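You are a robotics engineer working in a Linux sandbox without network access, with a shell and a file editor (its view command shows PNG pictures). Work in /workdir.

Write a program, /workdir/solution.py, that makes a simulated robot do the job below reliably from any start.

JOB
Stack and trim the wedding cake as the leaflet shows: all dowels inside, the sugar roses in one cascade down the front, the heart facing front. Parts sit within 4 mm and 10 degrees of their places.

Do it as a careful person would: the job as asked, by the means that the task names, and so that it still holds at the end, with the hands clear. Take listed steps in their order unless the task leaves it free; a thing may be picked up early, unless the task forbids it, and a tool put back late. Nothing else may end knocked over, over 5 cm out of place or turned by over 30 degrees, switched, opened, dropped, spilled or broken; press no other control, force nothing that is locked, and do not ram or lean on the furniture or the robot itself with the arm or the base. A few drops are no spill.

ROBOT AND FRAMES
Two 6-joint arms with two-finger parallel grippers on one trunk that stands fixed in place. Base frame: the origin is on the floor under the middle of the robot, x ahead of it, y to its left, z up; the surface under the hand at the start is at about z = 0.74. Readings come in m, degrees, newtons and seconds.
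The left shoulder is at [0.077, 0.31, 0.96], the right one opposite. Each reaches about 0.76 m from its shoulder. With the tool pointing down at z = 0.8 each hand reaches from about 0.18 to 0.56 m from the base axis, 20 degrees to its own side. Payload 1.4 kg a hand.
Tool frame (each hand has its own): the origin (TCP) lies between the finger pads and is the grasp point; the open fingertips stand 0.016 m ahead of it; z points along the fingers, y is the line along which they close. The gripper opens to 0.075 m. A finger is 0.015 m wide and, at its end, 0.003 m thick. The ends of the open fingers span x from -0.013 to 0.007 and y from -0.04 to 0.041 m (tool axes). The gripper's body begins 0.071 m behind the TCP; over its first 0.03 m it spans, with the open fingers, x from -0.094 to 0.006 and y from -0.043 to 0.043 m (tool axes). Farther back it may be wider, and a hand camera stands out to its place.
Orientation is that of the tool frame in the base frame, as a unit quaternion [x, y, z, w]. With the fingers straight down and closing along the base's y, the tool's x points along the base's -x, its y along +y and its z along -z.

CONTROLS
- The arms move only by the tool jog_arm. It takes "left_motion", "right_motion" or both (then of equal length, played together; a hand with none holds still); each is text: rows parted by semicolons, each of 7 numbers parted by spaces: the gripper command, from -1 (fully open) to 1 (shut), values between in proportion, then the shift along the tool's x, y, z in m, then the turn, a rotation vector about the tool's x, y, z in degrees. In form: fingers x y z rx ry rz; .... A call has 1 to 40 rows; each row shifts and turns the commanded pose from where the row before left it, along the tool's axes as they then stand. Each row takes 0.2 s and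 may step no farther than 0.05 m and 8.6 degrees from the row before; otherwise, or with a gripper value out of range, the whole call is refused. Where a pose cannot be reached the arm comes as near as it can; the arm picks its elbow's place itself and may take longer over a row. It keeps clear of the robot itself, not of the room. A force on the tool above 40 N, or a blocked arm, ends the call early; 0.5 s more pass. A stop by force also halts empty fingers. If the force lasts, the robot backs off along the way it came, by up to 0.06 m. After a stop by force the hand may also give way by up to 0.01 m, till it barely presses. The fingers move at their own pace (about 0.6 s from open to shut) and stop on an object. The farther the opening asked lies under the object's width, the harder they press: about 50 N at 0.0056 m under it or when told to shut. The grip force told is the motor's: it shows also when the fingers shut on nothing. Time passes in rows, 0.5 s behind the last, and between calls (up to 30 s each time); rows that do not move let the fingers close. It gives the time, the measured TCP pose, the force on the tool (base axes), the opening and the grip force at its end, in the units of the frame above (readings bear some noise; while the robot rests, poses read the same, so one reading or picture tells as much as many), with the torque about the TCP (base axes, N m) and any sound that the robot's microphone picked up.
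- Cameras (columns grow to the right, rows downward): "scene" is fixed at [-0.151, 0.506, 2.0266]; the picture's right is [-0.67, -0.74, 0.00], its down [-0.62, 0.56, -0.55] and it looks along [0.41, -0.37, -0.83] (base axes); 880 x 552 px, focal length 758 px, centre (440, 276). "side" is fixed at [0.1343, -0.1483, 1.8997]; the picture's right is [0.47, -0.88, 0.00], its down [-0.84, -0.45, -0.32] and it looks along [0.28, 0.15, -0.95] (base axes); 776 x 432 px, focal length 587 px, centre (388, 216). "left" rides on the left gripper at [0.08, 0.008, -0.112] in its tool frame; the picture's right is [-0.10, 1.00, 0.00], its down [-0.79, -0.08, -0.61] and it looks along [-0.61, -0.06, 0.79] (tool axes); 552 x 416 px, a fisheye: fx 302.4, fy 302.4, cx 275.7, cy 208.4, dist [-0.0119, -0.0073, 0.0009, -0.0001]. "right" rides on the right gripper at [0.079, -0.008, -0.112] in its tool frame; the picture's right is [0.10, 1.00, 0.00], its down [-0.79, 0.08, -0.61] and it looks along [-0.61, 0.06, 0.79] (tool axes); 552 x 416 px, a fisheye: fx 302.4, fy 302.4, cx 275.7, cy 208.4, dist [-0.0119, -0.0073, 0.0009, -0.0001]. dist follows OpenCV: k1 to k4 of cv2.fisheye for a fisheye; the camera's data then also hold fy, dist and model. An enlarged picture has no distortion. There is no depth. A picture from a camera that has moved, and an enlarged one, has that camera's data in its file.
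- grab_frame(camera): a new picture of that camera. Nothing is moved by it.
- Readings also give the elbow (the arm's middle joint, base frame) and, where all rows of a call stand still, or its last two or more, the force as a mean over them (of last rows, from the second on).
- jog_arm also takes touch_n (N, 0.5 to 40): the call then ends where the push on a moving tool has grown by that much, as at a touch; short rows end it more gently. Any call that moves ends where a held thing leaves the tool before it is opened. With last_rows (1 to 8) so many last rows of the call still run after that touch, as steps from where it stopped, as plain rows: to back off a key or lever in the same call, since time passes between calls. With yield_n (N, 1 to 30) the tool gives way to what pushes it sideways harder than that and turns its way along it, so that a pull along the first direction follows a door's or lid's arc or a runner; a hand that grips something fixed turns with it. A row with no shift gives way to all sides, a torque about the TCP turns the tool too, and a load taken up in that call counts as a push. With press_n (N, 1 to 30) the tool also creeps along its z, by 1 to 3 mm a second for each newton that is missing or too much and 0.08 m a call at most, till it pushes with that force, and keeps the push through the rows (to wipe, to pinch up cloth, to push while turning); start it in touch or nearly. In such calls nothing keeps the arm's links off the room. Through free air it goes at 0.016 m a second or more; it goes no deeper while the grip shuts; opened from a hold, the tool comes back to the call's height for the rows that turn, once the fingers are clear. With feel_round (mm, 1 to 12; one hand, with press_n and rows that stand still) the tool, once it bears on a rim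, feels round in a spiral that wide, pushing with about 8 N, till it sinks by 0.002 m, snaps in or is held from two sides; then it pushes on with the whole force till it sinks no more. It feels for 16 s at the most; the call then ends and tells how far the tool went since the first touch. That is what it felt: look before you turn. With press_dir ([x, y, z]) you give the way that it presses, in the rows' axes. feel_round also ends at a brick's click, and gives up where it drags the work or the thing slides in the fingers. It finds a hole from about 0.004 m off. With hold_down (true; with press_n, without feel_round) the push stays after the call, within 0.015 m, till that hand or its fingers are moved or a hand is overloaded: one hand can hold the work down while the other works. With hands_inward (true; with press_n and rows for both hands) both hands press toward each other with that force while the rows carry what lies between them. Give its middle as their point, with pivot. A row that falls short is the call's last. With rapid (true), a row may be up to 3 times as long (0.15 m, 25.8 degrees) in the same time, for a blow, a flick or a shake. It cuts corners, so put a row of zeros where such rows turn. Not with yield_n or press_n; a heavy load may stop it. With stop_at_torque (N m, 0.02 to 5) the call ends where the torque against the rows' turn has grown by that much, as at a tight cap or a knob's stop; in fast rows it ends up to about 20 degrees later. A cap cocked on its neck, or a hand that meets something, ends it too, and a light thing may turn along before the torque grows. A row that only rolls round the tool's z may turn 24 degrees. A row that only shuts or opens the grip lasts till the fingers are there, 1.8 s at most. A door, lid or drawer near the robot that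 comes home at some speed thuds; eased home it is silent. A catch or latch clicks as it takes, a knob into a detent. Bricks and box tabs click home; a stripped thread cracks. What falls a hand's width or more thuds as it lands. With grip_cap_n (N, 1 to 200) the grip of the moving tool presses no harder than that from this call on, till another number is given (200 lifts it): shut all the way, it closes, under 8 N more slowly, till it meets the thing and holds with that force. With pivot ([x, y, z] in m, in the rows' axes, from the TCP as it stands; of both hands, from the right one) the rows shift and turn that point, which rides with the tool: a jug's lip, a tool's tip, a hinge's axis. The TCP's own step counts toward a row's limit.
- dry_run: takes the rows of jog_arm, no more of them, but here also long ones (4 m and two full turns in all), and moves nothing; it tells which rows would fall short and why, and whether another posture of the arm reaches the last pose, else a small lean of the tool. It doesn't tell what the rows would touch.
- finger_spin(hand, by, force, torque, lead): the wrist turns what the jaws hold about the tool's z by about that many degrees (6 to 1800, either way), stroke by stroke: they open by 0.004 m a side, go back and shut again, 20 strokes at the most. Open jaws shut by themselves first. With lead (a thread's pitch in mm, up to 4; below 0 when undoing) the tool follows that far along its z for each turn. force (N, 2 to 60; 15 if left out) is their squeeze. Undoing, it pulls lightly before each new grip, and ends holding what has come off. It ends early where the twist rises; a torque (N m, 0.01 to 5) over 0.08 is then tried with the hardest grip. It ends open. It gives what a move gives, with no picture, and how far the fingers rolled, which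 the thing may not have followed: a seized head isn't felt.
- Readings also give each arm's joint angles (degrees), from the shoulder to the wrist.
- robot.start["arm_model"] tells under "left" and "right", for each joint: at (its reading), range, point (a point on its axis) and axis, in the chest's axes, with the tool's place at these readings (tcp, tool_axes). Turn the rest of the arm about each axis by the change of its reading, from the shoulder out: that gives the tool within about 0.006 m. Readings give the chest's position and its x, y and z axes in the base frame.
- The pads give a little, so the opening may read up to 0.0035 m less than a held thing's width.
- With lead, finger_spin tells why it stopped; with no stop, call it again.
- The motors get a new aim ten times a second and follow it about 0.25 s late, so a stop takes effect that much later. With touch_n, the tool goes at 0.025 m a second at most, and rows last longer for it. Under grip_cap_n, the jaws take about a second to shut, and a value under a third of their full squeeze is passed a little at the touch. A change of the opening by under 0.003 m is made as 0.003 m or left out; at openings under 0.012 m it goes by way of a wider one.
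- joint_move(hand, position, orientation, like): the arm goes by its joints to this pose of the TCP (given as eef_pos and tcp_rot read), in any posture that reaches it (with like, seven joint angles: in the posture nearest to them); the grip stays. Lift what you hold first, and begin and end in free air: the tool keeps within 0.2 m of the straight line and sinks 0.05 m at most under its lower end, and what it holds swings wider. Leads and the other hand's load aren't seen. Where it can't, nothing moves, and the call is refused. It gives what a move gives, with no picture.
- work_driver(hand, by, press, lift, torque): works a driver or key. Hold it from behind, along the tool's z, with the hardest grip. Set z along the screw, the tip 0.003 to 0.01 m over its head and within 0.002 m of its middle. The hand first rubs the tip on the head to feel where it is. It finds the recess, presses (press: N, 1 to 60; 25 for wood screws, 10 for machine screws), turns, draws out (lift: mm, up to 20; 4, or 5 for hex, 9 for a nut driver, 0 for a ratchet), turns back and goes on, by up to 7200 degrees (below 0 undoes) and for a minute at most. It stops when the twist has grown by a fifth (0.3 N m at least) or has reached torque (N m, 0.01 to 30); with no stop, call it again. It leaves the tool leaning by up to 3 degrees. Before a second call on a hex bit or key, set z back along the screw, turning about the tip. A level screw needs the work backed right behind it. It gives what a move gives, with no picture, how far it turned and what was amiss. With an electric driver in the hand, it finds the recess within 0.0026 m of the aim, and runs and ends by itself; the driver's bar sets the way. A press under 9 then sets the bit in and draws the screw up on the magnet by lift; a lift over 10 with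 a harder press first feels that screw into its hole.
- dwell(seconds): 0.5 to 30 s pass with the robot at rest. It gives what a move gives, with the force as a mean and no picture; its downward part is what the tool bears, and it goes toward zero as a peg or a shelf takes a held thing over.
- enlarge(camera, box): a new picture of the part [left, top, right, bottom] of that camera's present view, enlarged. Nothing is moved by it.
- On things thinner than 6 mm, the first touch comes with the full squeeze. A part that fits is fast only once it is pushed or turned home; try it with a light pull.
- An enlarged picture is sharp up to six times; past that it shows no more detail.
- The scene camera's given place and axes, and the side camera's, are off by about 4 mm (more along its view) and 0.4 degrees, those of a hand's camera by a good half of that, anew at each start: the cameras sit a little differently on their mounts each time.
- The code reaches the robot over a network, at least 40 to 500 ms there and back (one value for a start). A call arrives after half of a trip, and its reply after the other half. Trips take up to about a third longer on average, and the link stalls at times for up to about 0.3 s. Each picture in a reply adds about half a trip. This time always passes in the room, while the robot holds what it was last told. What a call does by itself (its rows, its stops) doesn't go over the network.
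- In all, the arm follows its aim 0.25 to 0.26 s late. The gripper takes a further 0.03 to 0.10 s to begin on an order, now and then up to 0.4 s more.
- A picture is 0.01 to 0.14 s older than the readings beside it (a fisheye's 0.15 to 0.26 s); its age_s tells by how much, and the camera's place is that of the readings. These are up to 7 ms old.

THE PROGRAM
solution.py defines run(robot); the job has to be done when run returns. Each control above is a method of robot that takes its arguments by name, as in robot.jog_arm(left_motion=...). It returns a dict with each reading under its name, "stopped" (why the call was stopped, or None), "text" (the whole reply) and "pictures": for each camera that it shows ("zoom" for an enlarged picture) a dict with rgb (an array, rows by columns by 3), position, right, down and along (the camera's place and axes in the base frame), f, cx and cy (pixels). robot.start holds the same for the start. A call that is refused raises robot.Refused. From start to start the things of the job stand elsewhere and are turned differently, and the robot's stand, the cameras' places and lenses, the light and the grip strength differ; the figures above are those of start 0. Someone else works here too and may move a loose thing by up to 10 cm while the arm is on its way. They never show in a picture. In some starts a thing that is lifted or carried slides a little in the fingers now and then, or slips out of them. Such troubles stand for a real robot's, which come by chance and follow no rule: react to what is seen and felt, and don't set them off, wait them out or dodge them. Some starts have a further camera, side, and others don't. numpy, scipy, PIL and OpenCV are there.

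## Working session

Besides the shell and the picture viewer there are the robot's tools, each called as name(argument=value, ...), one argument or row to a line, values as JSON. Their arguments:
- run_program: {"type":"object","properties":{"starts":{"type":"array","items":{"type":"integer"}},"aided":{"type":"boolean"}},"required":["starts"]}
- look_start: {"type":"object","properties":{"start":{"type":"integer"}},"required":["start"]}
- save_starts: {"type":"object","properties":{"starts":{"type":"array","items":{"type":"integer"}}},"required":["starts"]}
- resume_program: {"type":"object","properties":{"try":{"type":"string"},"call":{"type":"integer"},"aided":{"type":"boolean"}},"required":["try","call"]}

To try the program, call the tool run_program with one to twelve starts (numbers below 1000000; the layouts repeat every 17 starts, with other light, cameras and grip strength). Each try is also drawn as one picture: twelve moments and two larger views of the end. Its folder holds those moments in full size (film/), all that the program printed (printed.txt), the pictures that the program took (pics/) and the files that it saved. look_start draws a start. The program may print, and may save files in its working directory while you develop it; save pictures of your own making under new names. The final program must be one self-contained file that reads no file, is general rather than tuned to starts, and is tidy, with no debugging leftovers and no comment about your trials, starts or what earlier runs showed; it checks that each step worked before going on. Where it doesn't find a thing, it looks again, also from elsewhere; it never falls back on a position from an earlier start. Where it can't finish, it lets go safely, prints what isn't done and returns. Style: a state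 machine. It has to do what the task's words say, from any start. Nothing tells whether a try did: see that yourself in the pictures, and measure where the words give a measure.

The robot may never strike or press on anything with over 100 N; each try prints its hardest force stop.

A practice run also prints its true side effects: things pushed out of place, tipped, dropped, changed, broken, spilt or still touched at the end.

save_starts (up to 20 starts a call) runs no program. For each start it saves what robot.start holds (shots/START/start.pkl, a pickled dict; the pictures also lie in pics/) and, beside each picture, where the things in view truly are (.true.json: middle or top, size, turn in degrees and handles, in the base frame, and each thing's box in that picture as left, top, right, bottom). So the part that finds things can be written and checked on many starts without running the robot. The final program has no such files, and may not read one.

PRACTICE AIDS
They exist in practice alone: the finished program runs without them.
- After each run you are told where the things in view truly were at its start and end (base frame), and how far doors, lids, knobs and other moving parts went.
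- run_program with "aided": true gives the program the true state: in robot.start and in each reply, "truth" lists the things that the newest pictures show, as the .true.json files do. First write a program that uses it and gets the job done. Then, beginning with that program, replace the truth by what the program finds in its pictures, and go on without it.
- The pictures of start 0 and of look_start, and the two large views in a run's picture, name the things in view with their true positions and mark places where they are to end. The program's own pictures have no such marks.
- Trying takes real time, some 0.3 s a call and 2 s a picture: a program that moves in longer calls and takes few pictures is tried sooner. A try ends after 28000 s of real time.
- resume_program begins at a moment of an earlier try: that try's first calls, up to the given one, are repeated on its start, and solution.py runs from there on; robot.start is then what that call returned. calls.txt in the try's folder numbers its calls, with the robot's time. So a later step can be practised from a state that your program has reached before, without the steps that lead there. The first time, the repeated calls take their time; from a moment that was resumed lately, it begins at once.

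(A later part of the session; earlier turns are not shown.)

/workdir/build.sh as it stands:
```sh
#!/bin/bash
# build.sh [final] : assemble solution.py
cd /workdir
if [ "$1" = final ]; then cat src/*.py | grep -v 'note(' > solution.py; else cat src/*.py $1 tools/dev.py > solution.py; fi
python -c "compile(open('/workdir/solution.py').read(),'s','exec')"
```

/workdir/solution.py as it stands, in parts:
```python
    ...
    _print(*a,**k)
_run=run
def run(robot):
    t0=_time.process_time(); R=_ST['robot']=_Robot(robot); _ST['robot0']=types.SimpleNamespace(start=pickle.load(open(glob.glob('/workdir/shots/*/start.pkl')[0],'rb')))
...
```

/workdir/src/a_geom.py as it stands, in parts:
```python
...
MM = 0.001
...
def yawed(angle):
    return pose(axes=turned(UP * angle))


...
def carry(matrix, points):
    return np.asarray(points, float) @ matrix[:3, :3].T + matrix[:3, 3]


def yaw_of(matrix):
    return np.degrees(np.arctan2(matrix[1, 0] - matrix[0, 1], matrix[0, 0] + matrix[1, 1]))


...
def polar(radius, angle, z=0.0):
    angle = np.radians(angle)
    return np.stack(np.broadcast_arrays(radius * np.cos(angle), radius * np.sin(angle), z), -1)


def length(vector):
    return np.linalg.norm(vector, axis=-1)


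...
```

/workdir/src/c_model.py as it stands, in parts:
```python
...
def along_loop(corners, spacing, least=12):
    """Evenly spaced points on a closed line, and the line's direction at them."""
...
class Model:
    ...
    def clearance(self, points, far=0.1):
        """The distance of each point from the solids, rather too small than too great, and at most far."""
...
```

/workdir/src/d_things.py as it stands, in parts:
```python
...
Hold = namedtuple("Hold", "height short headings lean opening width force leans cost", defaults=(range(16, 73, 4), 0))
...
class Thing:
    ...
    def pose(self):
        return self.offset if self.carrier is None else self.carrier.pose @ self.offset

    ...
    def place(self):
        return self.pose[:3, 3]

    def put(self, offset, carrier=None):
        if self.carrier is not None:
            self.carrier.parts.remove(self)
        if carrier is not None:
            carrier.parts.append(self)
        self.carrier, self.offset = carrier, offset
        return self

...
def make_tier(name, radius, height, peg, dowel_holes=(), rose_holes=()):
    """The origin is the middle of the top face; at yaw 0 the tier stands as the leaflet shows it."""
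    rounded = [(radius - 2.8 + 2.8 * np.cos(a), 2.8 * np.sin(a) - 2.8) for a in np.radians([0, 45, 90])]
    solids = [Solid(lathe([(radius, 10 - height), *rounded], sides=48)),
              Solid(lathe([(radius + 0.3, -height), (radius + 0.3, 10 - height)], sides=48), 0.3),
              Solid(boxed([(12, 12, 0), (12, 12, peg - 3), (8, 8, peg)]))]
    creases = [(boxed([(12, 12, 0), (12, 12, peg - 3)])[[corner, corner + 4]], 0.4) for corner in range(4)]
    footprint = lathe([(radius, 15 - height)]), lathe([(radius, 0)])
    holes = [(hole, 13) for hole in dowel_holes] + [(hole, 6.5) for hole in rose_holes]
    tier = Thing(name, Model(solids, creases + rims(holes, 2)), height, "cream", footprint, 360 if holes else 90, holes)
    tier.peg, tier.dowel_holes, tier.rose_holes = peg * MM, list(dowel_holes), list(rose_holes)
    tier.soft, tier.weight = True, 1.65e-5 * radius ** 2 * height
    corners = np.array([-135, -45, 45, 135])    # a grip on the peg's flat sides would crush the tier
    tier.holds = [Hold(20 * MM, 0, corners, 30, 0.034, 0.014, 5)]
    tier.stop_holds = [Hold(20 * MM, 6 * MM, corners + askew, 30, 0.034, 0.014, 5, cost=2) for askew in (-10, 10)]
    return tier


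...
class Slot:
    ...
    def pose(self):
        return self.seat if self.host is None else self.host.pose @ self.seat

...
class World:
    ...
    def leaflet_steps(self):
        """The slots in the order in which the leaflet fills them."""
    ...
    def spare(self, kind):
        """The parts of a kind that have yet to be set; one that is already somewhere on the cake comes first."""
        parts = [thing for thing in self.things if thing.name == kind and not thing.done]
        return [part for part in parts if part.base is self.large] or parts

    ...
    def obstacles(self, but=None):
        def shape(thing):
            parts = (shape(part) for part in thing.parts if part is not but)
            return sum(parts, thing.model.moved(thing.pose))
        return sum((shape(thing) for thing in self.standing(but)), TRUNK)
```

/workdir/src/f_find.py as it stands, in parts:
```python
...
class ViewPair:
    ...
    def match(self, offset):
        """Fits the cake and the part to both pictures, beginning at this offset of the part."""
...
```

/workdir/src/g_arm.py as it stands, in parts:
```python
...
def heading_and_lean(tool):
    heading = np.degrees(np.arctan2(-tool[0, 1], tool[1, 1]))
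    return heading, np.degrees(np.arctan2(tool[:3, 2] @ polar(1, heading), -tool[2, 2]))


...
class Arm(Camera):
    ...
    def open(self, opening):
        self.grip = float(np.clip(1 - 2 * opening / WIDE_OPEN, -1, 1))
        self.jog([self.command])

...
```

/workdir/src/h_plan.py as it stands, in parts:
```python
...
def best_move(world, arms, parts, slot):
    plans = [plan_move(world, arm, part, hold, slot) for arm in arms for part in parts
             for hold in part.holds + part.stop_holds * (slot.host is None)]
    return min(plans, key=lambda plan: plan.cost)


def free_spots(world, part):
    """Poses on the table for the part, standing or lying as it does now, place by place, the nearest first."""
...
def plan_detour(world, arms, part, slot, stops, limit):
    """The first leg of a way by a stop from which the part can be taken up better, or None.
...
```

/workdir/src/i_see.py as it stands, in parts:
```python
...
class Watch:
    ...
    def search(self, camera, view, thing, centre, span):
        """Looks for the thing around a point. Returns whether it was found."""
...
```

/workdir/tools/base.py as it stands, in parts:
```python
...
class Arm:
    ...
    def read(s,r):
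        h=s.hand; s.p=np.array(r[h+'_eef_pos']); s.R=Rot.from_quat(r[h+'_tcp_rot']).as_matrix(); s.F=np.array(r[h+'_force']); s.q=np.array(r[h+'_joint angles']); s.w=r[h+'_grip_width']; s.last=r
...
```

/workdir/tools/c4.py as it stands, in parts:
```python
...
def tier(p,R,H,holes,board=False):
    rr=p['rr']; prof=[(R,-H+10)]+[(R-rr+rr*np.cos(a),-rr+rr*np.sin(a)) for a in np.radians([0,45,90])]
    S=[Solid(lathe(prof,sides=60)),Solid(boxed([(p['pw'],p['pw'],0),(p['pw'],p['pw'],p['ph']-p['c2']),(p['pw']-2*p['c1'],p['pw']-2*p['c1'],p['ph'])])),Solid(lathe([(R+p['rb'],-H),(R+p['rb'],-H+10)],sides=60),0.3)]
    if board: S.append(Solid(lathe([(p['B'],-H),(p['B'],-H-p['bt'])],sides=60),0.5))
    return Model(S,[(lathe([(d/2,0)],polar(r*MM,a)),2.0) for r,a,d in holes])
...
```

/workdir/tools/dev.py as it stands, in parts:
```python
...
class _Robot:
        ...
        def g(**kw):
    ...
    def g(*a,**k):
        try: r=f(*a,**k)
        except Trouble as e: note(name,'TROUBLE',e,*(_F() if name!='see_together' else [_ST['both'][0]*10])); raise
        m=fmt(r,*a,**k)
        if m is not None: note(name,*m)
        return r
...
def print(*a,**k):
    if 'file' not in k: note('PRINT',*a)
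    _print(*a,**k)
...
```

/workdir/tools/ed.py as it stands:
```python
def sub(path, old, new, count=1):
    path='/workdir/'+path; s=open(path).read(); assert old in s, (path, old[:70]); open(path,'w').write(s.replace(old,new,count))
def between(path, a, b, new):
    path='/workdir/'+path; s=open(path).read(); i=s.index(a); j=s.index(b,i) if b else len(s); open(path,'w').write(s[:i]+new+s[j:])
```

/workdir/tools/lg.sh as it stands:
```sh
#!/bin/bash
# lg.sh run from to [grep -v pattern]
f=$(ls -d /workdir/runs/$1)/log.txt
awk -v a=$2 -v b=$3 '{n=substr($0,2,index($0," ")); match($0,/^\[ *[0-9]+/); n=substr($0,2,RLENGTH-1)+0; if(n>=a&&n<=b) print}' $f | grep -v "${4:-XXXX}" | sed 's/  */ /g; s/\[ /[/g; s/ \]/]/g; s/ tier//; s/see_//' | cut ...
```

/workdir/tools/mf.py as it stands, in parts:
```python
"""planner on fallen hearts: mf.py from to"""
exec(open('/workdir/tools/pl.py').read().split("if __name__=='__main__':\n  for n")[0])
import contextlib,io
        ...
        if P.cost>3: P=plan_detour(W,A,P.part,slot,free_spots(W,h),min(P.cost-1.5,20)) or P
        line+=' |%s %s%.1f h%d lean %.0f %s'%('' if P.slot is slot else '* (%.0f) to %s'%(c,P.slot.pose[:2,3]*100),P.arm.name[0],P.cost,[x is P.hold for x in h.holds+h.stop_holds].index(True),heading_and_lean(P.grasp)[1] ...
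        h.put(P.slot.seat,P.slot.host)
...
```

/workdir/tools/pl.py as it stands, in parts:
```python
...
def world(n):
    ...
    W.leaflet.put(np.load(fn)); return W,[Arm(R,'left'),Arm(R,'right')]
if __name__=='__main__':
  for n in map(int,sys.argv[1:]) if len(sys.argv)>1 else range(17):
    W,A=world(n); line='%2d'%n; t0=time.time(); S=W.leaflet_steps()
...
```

```bash
cd /workdir && cat > tools/tg.py <<'E'
"""tier grips: opening at the end of the squeeze, least opening while held, measured scale, dents"""
import sys,re,glob
for run in sorted(sum((glob.glob('/workdir/runs/'+a) for a in sys.argv[1:]),[])):
    out=[]; cur=None; g=None
    for l in open(run+'/log.txt'):
        s=l[l.index(']')+2:].strip()
        if s.startswith('plan'): cur=s.split()[1]; 
        if cur not in('medium','small','forced'): continue
        if s=='===== grip': g={'n':cur[0],'w':[],'sq':[],'c':0}; out.append(g)
        if g is None: continue
        m=re.match(r'close \w+ w ([\d.]+) ([\d.]+)',s)
        if m: g['end']=(m[1],m[2]); g['c']+=1; g['arm']=s.split()[1]
        m=re.match(r'go (\w+) .* w ([\d.]+)',s)
        if m and m[1]==g.get('arm') and float(m[2])<17: g['w'].append(float(m[2]))
        m=re.search(r'sq \[ *([\d.]+) +([\d.]+)',s)
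        if m: g['sq'].append(min(float(m[1]),float(m[2])))
        m=re.match(r'dents \[(.*?)\] \[(.*?)\]',s)
        if m: g['d']=' '.join(m[2].split())
    print(run[-13:],' | '.join('%s c%d %s@%s min%s%s%s'%(g['n'],g['c'],*g['end'],min(g['w'],default=0),' sq%.0f'%g['sq'][-1] if g['sq'] else '',' D '+g['d'] if 'd' in g else '') for g in out if 'end' in g))
E
python tools/tg.py '045*' '050*' '056*' '057*'
```

```text
/045_start210 m c6 13.6@7.2 min13.6 sq82 D 99.7 100.2 | s c6 13.6@7.1 min13.6 sq81 D 100.1 98.7
/045_start211 m c4 14.0@6.3 min13.8 | m c4 14.0@5.4 min14.0 sq83 D 99.3 99.9 | s c4 13.6@5.9 min13.6 sq81 D 100.1 98.1
/045_start212 m c4 13.8@7.1 min13.8 sq83 D 100.1 99.8 | s c5 13.6@6.8 min13.6 sq81 D 100.1 98.6
/045_start213 m c5 13.8@6.9 min13.8 | m c5 13.8@7.2 min13.8 sq81 D 99. 99.9 | s c3 13.8@5.2 min13.8 sq82 D 100.2 98.9
/045_start214 m c5 13.8@6.5 min13.8 sq82 D 99. 99.7 | s c6 13.5@6.8 min13.5 sq81 D 99.8 98.2
/045_start215 m c4 14.0@5.6 min14.0 | m c4 14.0@6.3 min14.0 sq83 D 100.1 100. | s c4 13.7@6.1 min13.7 sq82 D 100.2 98.9
/045_start216 m c5 13.7@7.0 min13.7 | m c5 13.7@6.5 min0.0 | m c5 13.7@7.1 min13.7 sq82 D 100.1 98.8 | s c5 13.7@7.4 min13.5 sq81 D 100. 98.3
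/045_start217 m c7 13.7@8.2 min13.4 | m c6 13.7@7.3 min13.4 sq80 D 97. 95.8 | s c3 13.9@5.6 min13.9 sq82 D 100.1 99.5
/045_start225 m c5 13.9@6.2 min13.7 sq82 D 99.9 99.2 | s c6 13.4@6.9 min13.4 sq80 D 99.8 97.6
/045_start235 m c6 13.6@6.8 min13.4 sq80 D 98.1 100. | s c3 13.9@5.4 min13.9 | s c8 13.2@7.3 min13.2 sq79 D 99.9 96.6
050_start1021 m c5 13.6@7.0 min13.6 sq80 D 99.4 98.2 | s c3 13.6@5.6 min13.6 sq82 D 98.6 99.4
050_start1022 m c9 13.2@7.7 min13.0 sq79 D 100.4 96.5 | s c7 13.4@7.5 min13.4 sq81 D 100.2 98.9
050_start1023 m c4 14.0@6.4 min13.9 | m c4 13.9@6.0 min13.8 sq83 D 99.9 99.4 | s c4 13.9@4.7 min13.8 sq83 D 100.3 99.6
050_start1024 m c5 13.6@6.5 min13.6 sq82 D 100. 99.5 | s c6 13.6@6.5 min13.3 sq80 D 100.1 97.7
050_start1025 m c5 13.7@6.2 min13.7 sq81 D 98.7 100. | s c5 13.6@6.9 min13.6 sq81 D 100.1 98.7
050_start1026 m c4 13.9@5.8 min13.9 sq82 D 99.8 100.1 | s c4 13.7@6.4 min13.7 sq82 D 100.1 99.2
050_start1027 m c4 13.9@6.3 min13.9 | m c5 13.9@6.7 min13.7 sq82 D 99.3 99.9 | s c4 13.7@5.9 min0.0 | s c5 13.4@5.6 min13.4 sq80 D 100.1 97.2
050_start1028 m c4 13.8@5.8 min13.8 sq82 D 99.9 99.3 | s c4 13.8@6.5 min13.8 sq82 D 100.2 99.7
050_start1029 m c5 13.6@7.1 min13.6 | m c5 13.6@7.2 min13.6 sq81 D 99.2 99.9 | s c8 13.2@7.4 min13.2 sq79 D 100. 96.8
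050_start1030 m c5 13.7@7.1 min13.7 sq82 D 99.3 99.9 | s c6 13.7@7.0 min13.5 sq81 D 99.9 98.7
050_start1031 m c4 13.8@6.2 min0.0 | m c4 13.8@5.6 min13.8 sq83 D 100.2 100.2 | s c4 13.4@6.7 min13.4 sq81 D 100.4 98.5
050_start1032 m c5 13.6@6.8 min13.6 | m c5 13.6@6.7 min13.6 sq81 D 100. 98.9 | s c5 13.6@6.7 min13.6 sq80 D 100.1 98.2
056_start1033 m c6 13.7@6.8 min13.7 | m c6 13.4@6.5 min13.4 sq80 D 100.3 96.5 | s c6 13.4@6.5 min13.4 sq81 D 100.2 98.2
056_start1034 m c7 13.6@7.5 min13.3 sq80 D 97. 99.8 | s c6 13.6@6.7 min13.3 | s c7 13.3@6.8 min13.3 sq79 D 97.1 100.1
056_start1035 m c6 13.5@6.7 min13.5 sq80 D 97.1 99.9 | s c7 13.5@7.0 min13.3 sq80 D 97.5 100.2
056_start1036 m c4 14.0@5.5 min14.0 | m c4 14.0@5.9 min14.0 sq82 D 99.3 99.9 | s c4 13.7@6.7 min13.7 sq82 D 100.1 99.5
056_start1037 m c4 13.8@6.8 min13.7 | m c4 13.7@6.9 min13.7 sq80 D 99.7 97.3 | s c4 13.7@5.7 min13.5 sq83 D 100.2 99.8
056_start1038 m c6 13.8@6.7 min13.6 sq80 D 99.4 98. | s c3 13.1@6.5 min13.1 sq79 D 95.5 99.5
056_start1039 m c6 13.8@7.4 min13.5 sq80 D 100. 97.1 | s c6 13.5@8.0 min13.5 sq81 D 100.1 98.6
056_start1040 m c5 13.9@5.0 min13.9 | m c7 13.7@7.4 min13.3 sq81 D 100.4 98.2 | s c5 13.7@6.5 min13.7 sq82 D 100.3 99.4
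056_start1041 m c5 13.9@7.1 min13.7 sq82 D 100.1 99.7 | s c5 13.7@6.7 min13.4 sq81 D 100.2 98.3
056_start1042 m c5 13.7@5.7 min13.7 sq81 D 98.9 100.2 | s c6 13.7@7.4 min13.3 sq80 D 100. 97.8
056_start1043 m c4 13.9@6.5 min13.8 sq82 D 100. 100.2 | s c4 13.7@6.5 min13.7 sq82 D 100.2 99.5
056_start1044 m c4 13.9@6.0 min13.9 | m c7 13.6@8.0 min13.5 sq81 D 98.5 99.6 | s c5 13.6@6.1 min13.5 sq81 D 98.9 97.7
057_start1034 s c6 13.3@7.1 min13.0 | f c5 13.6@4.4 min13.3 | f c3 13.0@5.7 min12.7 | s c3 12.4@6.5 min8.1 sq80
```

```bash
cd /workdir && cat x/e6.py; python - <<'E'
import sys,glob; sys.path.insert(0,'tools')
from ed import *
sub('src/d_things.py','''    tier.stop_holds = [Hold(20 * MM, 6 * MM, corners + askew, 30, 0.034, 0.014, 5, cost=2) for askew in (-10, 10)]
''','''    tier.stop_holds = [Hold(20 * MM, short * MM, corners + side * askew, 30, 0.034, 0.014, 5, cost=cost)
                       for askew, short, cost in ((6, 0, 2), (12, 6, 6)) for side in (-1, 1)]
''')
E
cat > tools/mp.py <<'E'
"""planner with one thing moved by up to 10 cm (and errors of the survey): mp.py key from to [layout] [most]"""
exec(open('/workdir/tools/pl.py').read().split("if __name__=='__main__':\n  for n")[0])
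import contextlib,io
key=sys.argv[1]; most=float(sys.argv[5]) if len(sys.argv)>5 else 0.1
for seed in range(int(sys.argv[2]),int(sys.argv[3])):
    g=np.random.default_rng(seed); n=int(sys.argv[4]) if len(sys.argv)>4 and sys.argv[4]!='all' else seed%17
    with contextlib.redirect_stdout(io.StringIO()): W,A=world(n)
    for a in A: a.opening=0.014
    th=getattr(W,key); S=W.leaflet_steps(); slot=[s for s in S if s.kind==th.name][0]; home=th.pose
    for s in S[:S.index(slot)]: p=W.spare(s.kind)[0]; p.put(s.seat,s.host); p.done=True
    W.leaflet.put(pose([*g.normal(0,0.006,2),0])@W.leaflet.pose)
    for k in range(300):
        T=pose(polar(g.uniform(0.2*most,most),g.uniform(0,360)))@home@yawed(g.normal(0,3)); pts=carry(T,along_loop(th.footprint[0],0.01)[0])
        if T[0,3]<0.79 and W.obstacles(th).clearance(np.vstack([pts,pts*[1,1,0]+[0,0,0.775]])).min()>0.008: break
    th.put(T); t0=time.time(); line='%3d L%d at %s yaw %4.0f reach %.0f'%(seed,n,th.place[:2]*100,yaw_of(T),100*min(length((th.place-a.root)[:2]) for a in A)); worst=0
    for leg in range(4):
        P=best_move(W,A,[th],slot); c=P.cost
        if P.cost>3: P=plan_detour(W,A,P.part,slot,free_spots(W,th),min(P.cost-1.5,20)) or P
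        line+=' |%s %s%.1f h%d %s'%('' if P.slot is slot else '* (%.0f) to %s'%(c,P.slot.pose[:2,3]*100),P.arm.name[0],P.cost,[x is P.hold for x in th.holds+th.stop_holds].index(True),np.array(heading_and_lean(th.pose@P.grasp))); worst=max(worst,P.cost)
        th.put(P.slot.seat,P.slot.host)
        if P.slot is slot: break
    if worst>float(os.environ.get('LIM',4.6)): print(line,'%.0fs'%(time.time()-t0),flush=True)
E
export OMP_NUM_THREADS=1 OPENBLAS_NUM_THREADS=1; (LIM=0 timeout 500 python tools/mp.py small 0 8 14 0.015 > my/pa.txt & LIM=0 timeout 500 python tools/mp.py small 8 16 14 0.015 > my/pb.txt; wait); cat my/pa.txt my/pb.txt
```

```text
def run(robot):
    job=Job(robot); job.todo=[s for s in job.todo if 'tier' in s.kind]; job.run(job.prepare)
  0 L14 at [ 77. -31.] yaw  -82 reach 71 |* (inf) to [33. 14.] r9.6 h2 [-31.  68.] | r0.1 h0 [60. 36.] 19s
  1 L14 at [ 77. -31.] yaw  -77 reach 71 |* (16) to [33. 14.] r7.6 h0 [-32.  68.] | r0.1 h0 [60. 36.] 19s
  2 L14 at [ 77. -30.] yaw  -75 reach 71 |* (18) to [33. 14.] r9.1 h2 [-24.  68.] | r0.1 h0 [60. 36.] 19s
  3 L14 at [ 75. -31.] yaw  -81 reach 69 |* (15) to [33. 14.] r6.9 h0 [-36.  68.] | r0.1 h0 [60. 36.] 20s
  4 L14 at [ 78. -30.] yaw  -85 reach 72 |* (inf) to [33. 14.] r14.6 h4 [-28.  68.] | r0.1 h0 [60. 36.] 21s
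  5 L14 at [ 76. -30.] yaw  -77 reach 70 |* (inf) to [33. 14.] r8.5 h2 [-26.  64.] | r0.1 h0 [60. 36.] 24s
  6 L14 at [ 76. -30.] yaw  -84 reach 70 |* (18) to [33. 14.] r8.9 h2 [-33.  68.] | r0.1 h0 [60. 36.] 23s
  7 L14 at [ 77. -29.] yaw  -81 reach 71 |* (inf) to [33. 14.] r11.8 h2 [-30.  68.] | r0.1 h0 [60. 36.] 24s
  8 L14 at [ 77. -31.] yaw  -87 reach 71 |* (inf) to [33. 14.] r13.1 h4 [-30.  68.] | r0.1 h0 [60. 36.] 20s
  9 L14 at [ 77. -32.] yaw  -77 reach 71 |* (15) to [33. 14.] r7.2 h0 [-32.  68.] | r0.1 h0 [60. 36.] 19s
 10 L14 at [ 77. -30.] yaw  -81 reach 71 |* (inf) to [33. 14.] r12.9 h4 [-24.  68.] | r0.1 h0 [60. 36.] 19s
 11 L14 at [ 77. -31.] yaw  -81 reach 71 |* (inf) to [33. 14.] r12.5 h4 [-24.  64.] | r0.1 h0 [60. 36.] 20s
 12 L14 at [ 77. -30.] yaw  -75 reach 71 |* (15) to [33. 14.] r7.2 h0 [-30.  68.] | r0.1 h0 [60. 36.] 22s
 13 L14 at [ 76. -29.] yaw  -76 reach 70 |* (inf) to [33. 14.] r11.6 h4 [-19.  64.] | r0.1 h0 [60. 36.] 24s
 14 L14 at [ 77. -32.] yaw  -81 reach 71 |* (inf) to [33. 14.] r9.5 h2 [-30.  68.] | r0.1 h0 [60. 36.] 23s
 15 L14 at [ 77. -30.] yaw  -78 reach 71 |* (inf) to [33. 14.] r10.8 h2 [-27.  68.] | r0.1 h0 [60. 36.] 23s
```

```bash
cd /workdir && export OMP_NUM_THREADS=1 OPENBLAS_NUM_THREADS=1; cp -r src src_old/v31; ./build.sh; cat x/e6.py | sed 's/def run(robot)/def _run(robot)/' > /tmp/e6.py; python - <<'E'
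s=open('/workdir/solution.py').read()
s=s.replace("_run=run\n",open('/tmp/e6.py').read()+"\n")
open('/workdir/solution.py','w').write(s)
E
(nohup sh -c 'python tools/mp.py small 100 168; python tools/mp.py medium 200 268; python tools/mp.py heart 300 368' > my/mp.txt 2>&1 &)
```

```text
(no output)
```

run_program(
  starts=[1051,1068,1085,1102,1119,1136],
)

```text
start 1051: the program ran to its end; ended at 329 s after 164 calls; force stops 0; side effects: none; picture: runs/058_start1051/film.png
truly, at the start (base frame, m): long dowel middle [0.598, 0.313, 0.786], turned -97.0 degrees; long dowel middle [0.592, 0.263, 0.786], turned -97.0 degrees; long dowel middle [0.585, 0.213, 0.786], turned -97.0 degrees; long dowel middle [0.579, 0.164, 0.786], turned -97.0 degrees; medium cake tier middle [0.352, 0.265, 0.786], turned 6.0 degrees; short dowel middle [0.545, 0.294, 0.777], turned -97.0 degrees; short dowel middle [0.539, 0.245, 0.777], turned -97.0 degrees; short dowel middle [0.532, 0.195, 0.777], turned -97.0 degrees; small cake tier middle [0.764, -0.307, 0.78], turned -170.0 degrees; blue sugar rose middle [0.557, -0.225, 0.775], turned -89.0 degrees; pink sugar rose middle [0.558, -0.285, 0.775], turned -89.0 degrees; blue sugar rose middle [0.559, -0.345, 0.775], turned -89.0 degrees; pink sugar rose middle [0.503, -0.256, 0.775], turned -89.0 degrees; blue sugar rose middle [0.504, -0.316, 0.775], turned -89.0 degrees; heart topper middle [0.414, -0.312, 0.78], turned 125.0 degrees; sugar flower block middle [0.531, -0.285, 0.754], turned -89.0 degrees
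truly, at the end (base frame, m): long dowel middle [0.598, 0.313, 0.786], turned -97.0 degrees; long dowel middle [0.592, 0.263, 0.786], turned -97.0 degrees; long dowel middle [0.585, 0.213, 0.786], turned -97.0 degrees; long dowel middle [0.579, 0.164, 0.786], turned -97.0 degrees; medium cake tier middle [0.45, -0.05, 0.896], turned -91.0 degrees; short dowel middle [0.545, 0.294, 0.777], turned -97.0 degrees; short dowel middle [0.539, 0.245, 0.777], turned -97.0 degrees; short dowel middle [0.532, 0.195, 0.777], turned -97.0 degrees; small cake tier middle [0.45, -0.05, 0.952], turned -1.0 degrees; blue sugar rose middle [0.557, -0.225, 0.775], turned -89.0 degrees; pink sugar rose middle [0.558, -0.285, 0.775], turned -89.0 degrees; blue sugar rose middle [0.559, -0.345, 0.775], turned -89.0 degrees; pink sugar rose middle [0.503, -0.256, 0.775], turned -89.0 degrees; blue sugar rose middle [0.504, -0.316, 0.775], turned -89.0 degrees; heart topper middle [0.414, -0.312, 0.78], turned 125.0 degrees; sugar flower block middle [0.531, -0.285, 0.754], turned -89.0 degrees
In step 'grip': the small tier has slipped out of the fingers.
The cake is finished.

start 1068: the program ran to its end; ended at 1021 s after 621 calls; force stops 0; side effects: none; picture: runs/058_start1068/film.png
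truly, at the start (base frame, m): long dowel middle [0.598, 0.313, 0.786], turned -97.0 degrees; long dowel middle [0.592, 0.263, 0.786], turned -97.0 degrees; long dowel middle [0.585, 0.213, 0.786], turned -97.0 degrees; long dowel middle [0.579, 0.164, 0.786], turned -97.0 degrees; medium cake tier middle [0.352, 0.265, 0.786], turned 6.0 degrees; short dowel middle [0.545, 0.294, 0.777], turned -97.0 degrees; short dowel middle [0.539, 0.245, 0.777], turned -97.0 degrees; short dowel middle [0.532, 0.195, 0.777], turned -97.0 degrees; small cake tier middle [0.764, -0.307, 0.78], turned -170.0 degrees; blue sugar rose middle [0.557, -0.225, 0.775], turned -89.0 degrees; pink sugar rose middle [0.558, -0.285, 0.775], turned -89.0 degrees; blue sugar rose middle [0.559, -0.345, 0.775], turned -89.0 degrees; pink sugar rose middle [0.503, -0.256, 0.775], turned -89.0 degrees; blue sugar rose middle [0.504, -0.316, 0.775], turned -89.0 degrees; heart topper middle [0.414, -0.312, 0.78], turned 125.0 degrees; sugar flower block middle [0.531, -0.285, 0.754], turned -89.0 degrees
truly, at the end (base frame, m): long dowel middle [0.598, 0.313, 0.786], turned -97.0 degrees; long dowel middle [0.592, 0.263, 0.786], turned -97.0 degrees; long dowel middle [0.585, 0.213, 0.786], turned -97.0 degrees; long dowel middle [0.579, 0.164, 0.786], turned -97.0 degrees; medium cake tier middle [0.461, -0.059, 0.918], turned -93.0 degrees; short dowel middle [0.545, 0.294, 0.777], turned -97.0 degrees; short dowel middle [0.539, 0.245, 0.777], turned -97.0 degrees; short dowel middle [0.532, 0.195, 0.777], turned -97.0 degrees; small cake tier middle [0.764, -0.307, 0.78], turned -170.0 degrees; blue sugar rose middle [0.557, -0.225, 0.775], turned -89.0 degrees; pink sugar rose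 middle [0.558, -0.285, 0.775], turned -89.0 degrees; blue sugar rose middle [0.559, -0.345, 0.775], turned -89.0 degrees; pink sugar rose middle [0.503, -0.256, 0.775], turned -89.0 degrees; blue sugar rose middle [0.504, -0.316, 0.775], turned -89.0 degrees; heart topper middle [0.414, -0.312, 0.78], turned 125.0 degrees; sugar flower block middle [0.531, -0.285, 0.754], turned -89.0 degrees
In step 'check': the medium tier is not on its place.
In step 'survey': not found: medium tier.
In step 'survey': not found: medium tier.
In step 'survey': not found: medium tier.
In step 'survey': not found: medium tier.
In step 'survey': not found: medium tier.
In step 'survey': not found: medium tier.
In step 'survey': not found: medium tier.
In step 'survey': not found: medium tier.
Not done: medium tier on the large tier, small tier on the medium tier.

start 1085: the program ran to its end; ended at 230 s after 150 calls; force stops 0; side effects: none; picture: runs/058_start1085/film.png
truly, at the start (base frame, m): long dowel middle [0.598, 0.313, 0.786], turned -97.0 degrees; long dowel middle [0.592, 0.263, 0.786], turned -97.0 degrees; long dowel middle [0.585, 0.213, 0.786], turned -97.0 degrees; long dowel middle [0.579, 0.164, 0.786], turned -97.0 degrees; medium cake tier middle [0.352, 0.265, 0.786], turned 6.0 degrees; short dowel middle [0.545, 0.294, 0.777], turned -97.0 degrees; short dowel middle [0.539, 0.245, 0.777], turned -97.0 degrees; short dowel middle [0.532, 0.195, 0.777], turned -97.0 degrees; small cake tier middle [0.764, -0.307, 0.78], turned -170.0 degrees; blue sugar rose middle [0.557, -0.225, 0.775], turned -89.0 degrees; pink sugar rose middle [0.558, -0.285, 0.775], turned -89.0 degrees; blue sugar rose middle [0.559, -0.345, 0.775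], turned -89.0 degrees; pink sugar rose middle [0.503, -0.256, 0.775], turned -89.0 degrees; blue sugar rose middle [0.504, -0.316, 0.775], turned -89.0 degrees; heart topper middle [0.414, -0.312, 0.78], turned 125.0 degrees; sugar flower block middle [0.531, -0.285, 0.754], turned -89.0 degrees
truly, at the end (base frame, m): long dowel middle [0.598, 0.313, 0.786], turned -97.0 degrees; long dowel middle [0.592, 0.263, 0.786], turned -97.0 degrees; long dowel middle [0.585, 0.213, 0.786], turned -97.0 degrees; long dowel middle [0.579, 0.164, 0.786], turned -97.0 degrees; medium cake tier middle [0.45, -0.05, 0.896], turned -90.0 degrees; short dowel middle [0.545, 0.294, 0.777], turned -97.0 degrees; short dowel middle [0.539, 0.245, 0.777], turned -97.0 degrees; short dowel middle [0.532, 0.195, 0.777], turned -97.0 degrees; small cake tier middle [0.45, -0.05, 0.952], turned -91.0 degrees; blue sugar rose middle [0.557, -0.225, 0.775], turned -89.0 degrees; pink sugar rose middle [0.558, -0.285, 0.775], turned -89.0 degrees; blue sugar rose middle [0.559, -0.345, 0.775], turned -89.0 degrees; pink sugar rose middle [0.503, -0.256, 0.775], turned -89.0 degrees; blue sugar rose middle [0.504, -0.316, 0.775], turned -89.0 degrees; heart topper middle [0.414, -0.312, 0.78], turned 125.0 degrees; sugar flower block middle [0.531, -0.285, 0.754], turned -89.0 degrees
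The cake is finished.

start 1102: the program ran to its end; ended at 253 s after 136 calls; force stops 0; side effects: none; picture: runs/058_start1102/film.png
truly, at the start (base frame, m): long dowel middle [0.598, 0.313, 0.786], turned -97.0 degrees; long dowel middle [0.592, 0.263, 0.786], turned -97.0 degrees; long dowel middle [0.585, 0.213, 0.786], turned -97.0 degrees; long dowel middle [0.579, 0.164, 0.786], turned -97.0 degrees; medium cake tier middle [0.352, 0.265, 0.786], turned 6.0 degrees; short dowel middle [0.545, 0.294, 0.777], turned -97.0 degrees; short dowel middle [0.539, 0.245, 0.777], turned -97.0 degrees; short dowel middle [0.532, 0.195, 0.777], turned -97.0 degrees; small cake tier middle [0.764, -0.307, 0.78], turned -170.0 degrees; blue sugar rose middle [0.557, -0.225, 0.775], turned -89.0 degrees; pink sugar rose middle [0.558, -0.285, 0.775], turned -89.0 degrees; blue sugar rose middle [0.559, -0.345, 0.775], turned -89.0 degrees; pink sugar rose middle [0.503, -0.256, 0.775], turned -89.0 degrees; blue sugar rose middle [0.504, -0.316, 0.775], turned -89.0 degrees; heart topper middle [0.414, -0.312, 0.78], turned 125.0 degrees; sugar flower block middle [0.531, -0.285, 0.754], turned -89.0 degrees
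truly, at the end (base frame, m): long dowel middle [0.598, 0.313, 0.786], turned -97.0 degrees; long dowel middle [0.592, 0.263, 0.786], turned -97.0 degrees; long dowel middle [0.585, 0.213, 0.786], turned -97.0 degrees; long dowel middle [0.579, 0.164, 0.786], turned -97.0 degrees; medium cake tier middle [0.45, -0.051, 0.896], turned -91.0 degrees; short dowel middle [0.545, 0.294, 0.777], turned -97.0 degrees; short dowel middle [0.539, 0.245, 0.777], turned -97.0 degrees; short dowel middle [0.532, 0.195, 0.777], turned -97.0 degrees; small cake tier middle [0.45, -0.05, 0.952], turned -92.0 degrees; blue sugar rose middle [0.557, -0.225, 0.775], turned -89.0 degrees; pink sugar rose middle [0.558, -0.285, 0.775], turned -89.0 degrees; blue sugar rose middle [0.559, -0.345, 0.775], turned -89.0 degrees; pink sugar rose middle [0.503, -0.256, 0.775], turned -89.0 degrees; blue sugar rose middle [0.504, -0.316, 0.775], turned -89.0 degrees; heart topper middle [0.414, -0.312, 0.78], turned 125.0 degrees; sugar flower block middle [0.531, -0.285, 0.754], turned -89.0 degrees
The cake is finished.

start 1119: the program ran to its end; ended at 225 s after 144 calls; force stops 0; side effects: none; picture: runs/058_start1119/film.png
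truly, at the start (base frame, m): long dowel middle [0.598, 0.313, 0.786], turned -97.0 degrees; long dowel middle [0.592, 0.263, 0.786], turned -97.0 degrees; long dowel middle [0.585, 0.213, 0.786], turned -97.0 degrees; long dowel middle [0.579, 0.164, 0.786], turned -97.0 degrees; medium cake tier middle [0.352, 0.265, 0.786], turned 6.0 degrees; short dowel middle [0.545, 0.294, 0.777], turned -97.0 degrees; short dowel middle [0.539, 0.245, 0.777], turned -97.0 degrees; short dowel middle [0.532, 0.195, 0.777], turned -97.0 degrees; small cake tier middle [0.764, -0.307, 0.78], turned -170.0 degrees; blue sugar rose middle [0.557, -0.225, 0.775], turned -89.0 degrees; pink sugar rose middle [0.558, -0.285, 0.775], turned -89.0 degrees; blue sugar rose middle [0.559, -0.345, 0.775], turned -89.0 degrees; pink sugar rose middle [0.503, -0.256, 0.775], turned -89.0 degrees; blue sugar rose middle [0.504, -0.316, 0.775], turned -89.0 degrees; heart topper middle [0.414, -0.312, 0.78], turned 125.0 degrees; sugar flower block middle [0.531, -0.285, 0.754], turned -89.0 degrees
truly, at the end (base frame, m): long dowel middle [0.598, 0.313, 0.786], turned -97.0 degrees; long dowel middle [0.592, 0.263, 0.786], turned -97.0 degrees; long dowel middle [0.585, 0.213, 0.786], turned -97.0 degrees; long dowel middle [0.579, 0.164, 0.786], turned -97.0 degrees; medium cake tier middle [0.45, -0.05, 0.896], turned -91.0 degrees; short dowel middle [0.545, 0.294, 0.777], turned -97.0 degrees; short dowel middle [0.539, 0.245, 0.777], turned -97.0 degrees; short dowel middle [0.532, 0.195, 0.777], turned -97.0 degrees; small cake tier middle [0.45, -0.05, 0.952], turned -89.0 degrees; blue sugar rose middle [0.557, -0.225, 0.775], turned -89.0 degrees; pink sugar rose middle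 [0.558, -0.285, 0.775], turned -89.0 degrees; blue sugar rose middle [0.559, -0.345, 0.775], turned -89.0 degrees; pink sugar rose middle [0.503, -0.256, 0.775], turned -89.0 degrees; blue sugar rose middle [0.504, -0.316, 0.775], turned -89.0 degrees; heart topper middle [0.414, -0.312, 0.78], turned 125.0 degrees; sugar flower block middle [0.531, -0.285, 0.754], turned -89.0 degrees
The cake is finished.

start 1136: the program ran to its end; ended at 236 s after 148 calls; force stops 0; side effects: none; picture: runs/058_start1136/film.png
truly, at the start (base frame, m): long dowel middle [0.598, 0.313, 0.786], turned -97.0 degrees; long dowel middle [0.592, 0.263, 0.786], turned -97.0 degrees; long dowel middle [0.585, 0.213, 0.786], turned -97.0 degrees; long dowel middle [0.579, 0.164, 0.786], turned -97.0 degrees; medium cake tier middle [0.352, 0.265, 0.786], turned 6.0 degrees; short dowel middle [0.545, 0.294, 0.777], turned -97.0 degrees; short dowel middle [0.539, 0.245, 0.777], turned -97.0 degrees; short dowel middle [0.532, 0.195, 0.777], turned -97.0 degrees; small cake tier middle [0.764, -0.307, 0.78], turned -170.0 degrees; blue sugar rose middle [0.557, -0.225, 0.775], turned -89.0 degrees; pink sugar rose middle [0.558, -0.285, 0.775], turned -89.0 degrees; blue sugar rose middle [0.559, -0.345, 0.775], turned -89.0 degrees; pink sugar rose middle [0.503, -0.256, 0.775], turned -89.0 degrees; blue sugar rose middle [0.504, -0.316, 0.775], turned -89.0 degrees; heart topper middle [0.414, -0.312, 0.78], turned 125.0 degrees; sugar flower block middle [0.531, -0.285, 0.754], turned -89.0 degrees
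truly, at the end (base frame, m): long dowel middle [0.598, 0.313, 0.786], turned -97.0 degrees; long dowel middle [0.592, 0.263, 0.786], turned -97.0 degrees; long dowel middle [0.585, 0.213, 0.786], turned -97.0 degrees; long dowel middle [0.579, 0.164, 0.786], turned -97.0 degrees; medium cake tier middle [0.45, -0.05, 0.896], turned -91.0 degrees; short dowel middle [0.545, 0.294, 0.777], turned -97.0 degrees; short dowel middle [0.539, 0.245, 0.777], turned -97.0 degrees; short dowel middle [0.532, 0.195, 0.777], turned -97.0 degrees; small cake tier middle [0.45, -0.05, 0.952], turned -92.0 degrees; blue sugar rose middle [0.557, -0.225, 0.775], turned -89.0 degrees; pink sugar rose middle [0.558, -0.285, 0.775], turned -89.0 degrees; blue sugar rose middle [0.559, -0.345, 0.775], turned -89.0 degrees; pink sugar rose middle [0.503, -0.256, 0.775], turned -89.0 degrees; blue sugar rose middle [0.504, -0.316, 0.775], turned -89.0 degrees; heart topper middle [0.414, -0.312, 0.78], turned 125.0 degrees; sugar flower block middle [0.531, -0.285, 0.754], turned -89.0 degrees
The cake is finished.
```

```bash
cd /workdir && W=150 tools/lg.sh 058_start1068 14 75 "register|post|=====" | cut -c1-150; python tools/tg.py '058*'
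```

```text
[15 31] go left 1 [353.4 266.9 847.] [55.3 36.] err [-2.3 1.2 -1.] 0.6 w 34.0
[16 31] register left medium q 0.98 [1.4 -1. 0.1] [-0.3 0. 0.1]
[17 34] go left 1 [353.4 266.9 829.] [55.3 36.] err [-1.2 0. -1.6] 0.1 w 34.0
[18 34] register left medium q 0.95 [0.1 -0.7 -0.] [0. -0.1 -0.1]
[18 34] grasp miss [-3. 1.5 -4.5]
[19 36] go left 1 [353.4 266.9 822.] [55.3 36.] err [-0.1 0.6 -0.] 0.1 w 34.0
[20 36] register left medium q 0.95 [-0.3 -0.2 -0.] [-0. 0.1 -0.]
[20 36] grasp miss [-0.7 0.3 0.4]
[21 39] close left w 16.0 6.5
[23 42] close left w 14.8 3.9
[25 45] close left w 14.6 3.6
[27 48] close left w 14.4 4.5
[29 52] close left w 14.2 4.3
[31 54] close left w 13.9 9.2
[32 56] close left w 13.7 7.8
[33 58] go left 1 [353.8 268. 850.9] [55.4 36.5] err [-1.7 -0.3 0.5] 0.4 w 13.5 F [0.2 -0.2 -7.6]
[33 58] ===== carry
[35 69] go left 6 [434.7 -35.2 985.9] [-44.6 36.5] err [-2.3 4.9 0.4] 1.3 w 13.5
[36 69] locate left large q 0.91 [-1.7 2.8 0.2] [0.5 0.4 0.1] at [448. -48.6 850.] 0.2 corr [-2.6 -0.1 -2.5] [-1.5 1.1 1.2]
[37 71] post [0. 0.2 0.3 0.4] [40. 45.]
[39 75] go right 1 [318.6 -147.3 986.1] [40. 45.] err [0.6 0.1 -2.7] 1.0 w 75.1
[40 75] locate right large q 0.97 [3. 2.6 4.6] [0.8 -0.2 -0.1] at [448. -48.6 850.] 0.2 corr [-2.4 -1.1 -2.8] [0.3 0.6 -0.4]
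[42 75] together q [87 96 95 72] sq [80.1 99.5] off [0.9 -1. 19.9] lean 36.3 H [-0.8 0.1 -1.8]
[42 75] miss [-15.8 20.5 23.8] tilt 0.3 yaw -1.7
[43 79] go left 1 [449. -49.6 973.9] [-44.5 36.3] err [-2.5 1.5 -2.5] 1.0 w 13.5
[45 79] together q [91 94 97 84] sq [80.2 99.9] off [0.8 -0.9 20.1] lean 36.3 H [-0.1 -0.4 -2.2]
[45 79] miss [-2.2 3.2 9.3] tilt 0.6 yaw -2.6
[45 79] ===== align
[46 83] go left 1 [448.8 -49.4 966.1] [-44.5 36.3] err [-0.2 -0.2 0.] 0.3 w 13.5
[48 83] together q [92 92 97 88] sq [80.2 100.1] off [0.7 -0.8 20.3] lean 36.3 H [0.1 0.1 -0.2]
[48 83] miss [-0.5 -0.1 4.] tilt 0.1 yaw -0.3
[48 83] ===== enter
[49 86] go left 1 [448.9 -49.3 958.3] [-44.8 36.2] err [3.5 -2.9 4.3] 1.1 w 13.5 F [2.8 -3.1 -1.]
[51 86] together q [93 88 98 89] sq [80.3 100.1] off [0.4 -0.6 20.5] lean 39.2 H [-0.1 -0. -0.1]
[51 86] miss [1.6 -1.6 0.] tilt 1.8 yaw 0.1
[52 89] go left 1 [450.4 -50.8 970.4] [-44.8 37.4] err [-0.1 0.5 -3.3] 0.4 w 13.5 F [2.5 -2. -5.1]
[54 89] together q [92 92 98 88] sq [80.3 100.2] off [0.4 -0.6 20.6] lean 38.8 H [0.1 0.1 -0.1]
[54 89] miss [-0.6 0.6 3.8] tilt 1.8 yaw 0.2
[54 89] ===== align
[55 92] go left 1 [450.5 -50.8 966.5] [-44.7 36.9] err [-0.7 0.7 -0.7] 0.1 w 13.5
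[57 92] together q [92 91 98 89] sq [80.3 100.2] off [0.4 -0.5 20.7] lean 38.7 H [-0. -0. -0.]
[57 92] miss [-0.4 0.6 3.7] tilt 1.8 yaw 0.2
[57 92] ===== enter
[58 95] go left 1 [450.3 -50.7 958.6] [-44.8 37.] err [3.5 -2.9 1.8] 1.3 w 13.7 F [-1.6 1.4 -2.6]
[60 95] SEEK [8.9 9.1 6.2 8.] [9.2 9. 6.6 7.7]
[60 95] together q [88 91 61 79] sq [80.5 100.1] off [-0.2 -0.4 20.9] lean 43.5 H [0.4 -0.3 -0.1]
[60 95] miss [-0.3 -1.1 -1.2] tilt 5.3 yaw -0.0
[60 95] ===== release
[63 102] go left 1 [423.8 -24.9 1001.3] [-44.6 40.2] err [2.5 -4.9 2.4] 1.8 w 34.4
[63 102] ===== check
[64 102] heights [1.2 0.3 0.1 0.3 0.7 0.6 0.2 0.1 0.6] best 0.12 at 0.6 yaw -0.4 right
[65 102] heights [1.1 -0.1 -0. 0.1 1. -0.1 -0.1 -0. 1.] best 0.23 at 32.0 yaw 0.4 left
[66 102] heights [1.1 -0.3 -0.1 -0.6 1.2 -0.5 -0.2 -0.4 1.2] best 0.17 at 24.8 yaw -0.0 scene
[67 102] heights [1.9 0.8 0.9 0.9 2. 0.8 0.9 0.8 2.] best 0.20 at 4.2 yaw -0.5 side
[67 102] UNSEEN
[68 117] go right 1 [270. -440. 1040.] [25. 15.] err [0.6 -0.2 0.9] 0.5 w 75.1
[69 122] go left 1 [270. 440. 1040.] [-25. 15.] err [-0.2 1.3 3.] 0.3 w 34.4
[70 122] heights [0.7 -0.4 -0.1 -0.6 0.8 -0.4 -0.2 -0.5 0.7] best 0.12 at 20.8 yaw -0.6 scene
[71 122] heights [1.3 0.3 0.6 0.4 1.4 0.4 0.6 0.3 1.4] best 0.15 at 16.0 yaw -1.4 side
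[72 122] heights [0.6 -0.3 -0.2 -0.1 0.8 -0.3 0.1 -0.5 1.] best 0.14 at 29.1 yaw -0.1 left
[73 122] heights [0.7 0.1 -0.3 -0.3 0.9 0. -0. 0. 0.5] best 0.09 at 4.6 yaw -0.0 right
[73 122] UNSEEN
[73 122] PRINT In step 'check': the medium is not on its place.
[73 122] ===== recover
[74 133] ===== survey
[75 133] search scene medium None q 0.04
058_start1051 m c6 13.6@6.8 min13.4 sq80 D 97.7 99.9 | s c6 13.4@6.6 min13.3 | s c3 13.3@3.3 min0.9 | s c6 13.4@7.1 min13.4 sq81 D 99.5 98.
058_start1068 m c7 13.7@7.8 min13.5 sq80
058_start1085 m c6 13.7@7.1 min13.7 sq80 D 98. 99.9 | s c3 13.7@4.7 min13.7 | s c7 13.3@7.5 min13.3 sq80 D 99.9 97.1
058_start1102 m c7 13.7@6.6 min13.7 sq80 D 97.9 99.8 | s c7 13.2@7.2 min13.2 | s c4 13.9@5.6 min13.9 sq82 D 99.9 99.3
058_start1119 m c7 13.5@6.8 min13.5 sq80 D 97.4 100. | s c6 13.5@6.4 min13.5 | s c6 13.5@6.9 min13.5 sq80 D 99.9 96.9
058_start1136 m c7 13.6@7.0 min13.6 sq80 D 97.8 99.9 | s c6 13.3@7.0 min13.3 | s c7 13.3@7.6 min13.3 sq80 D 99.8 96.8
```

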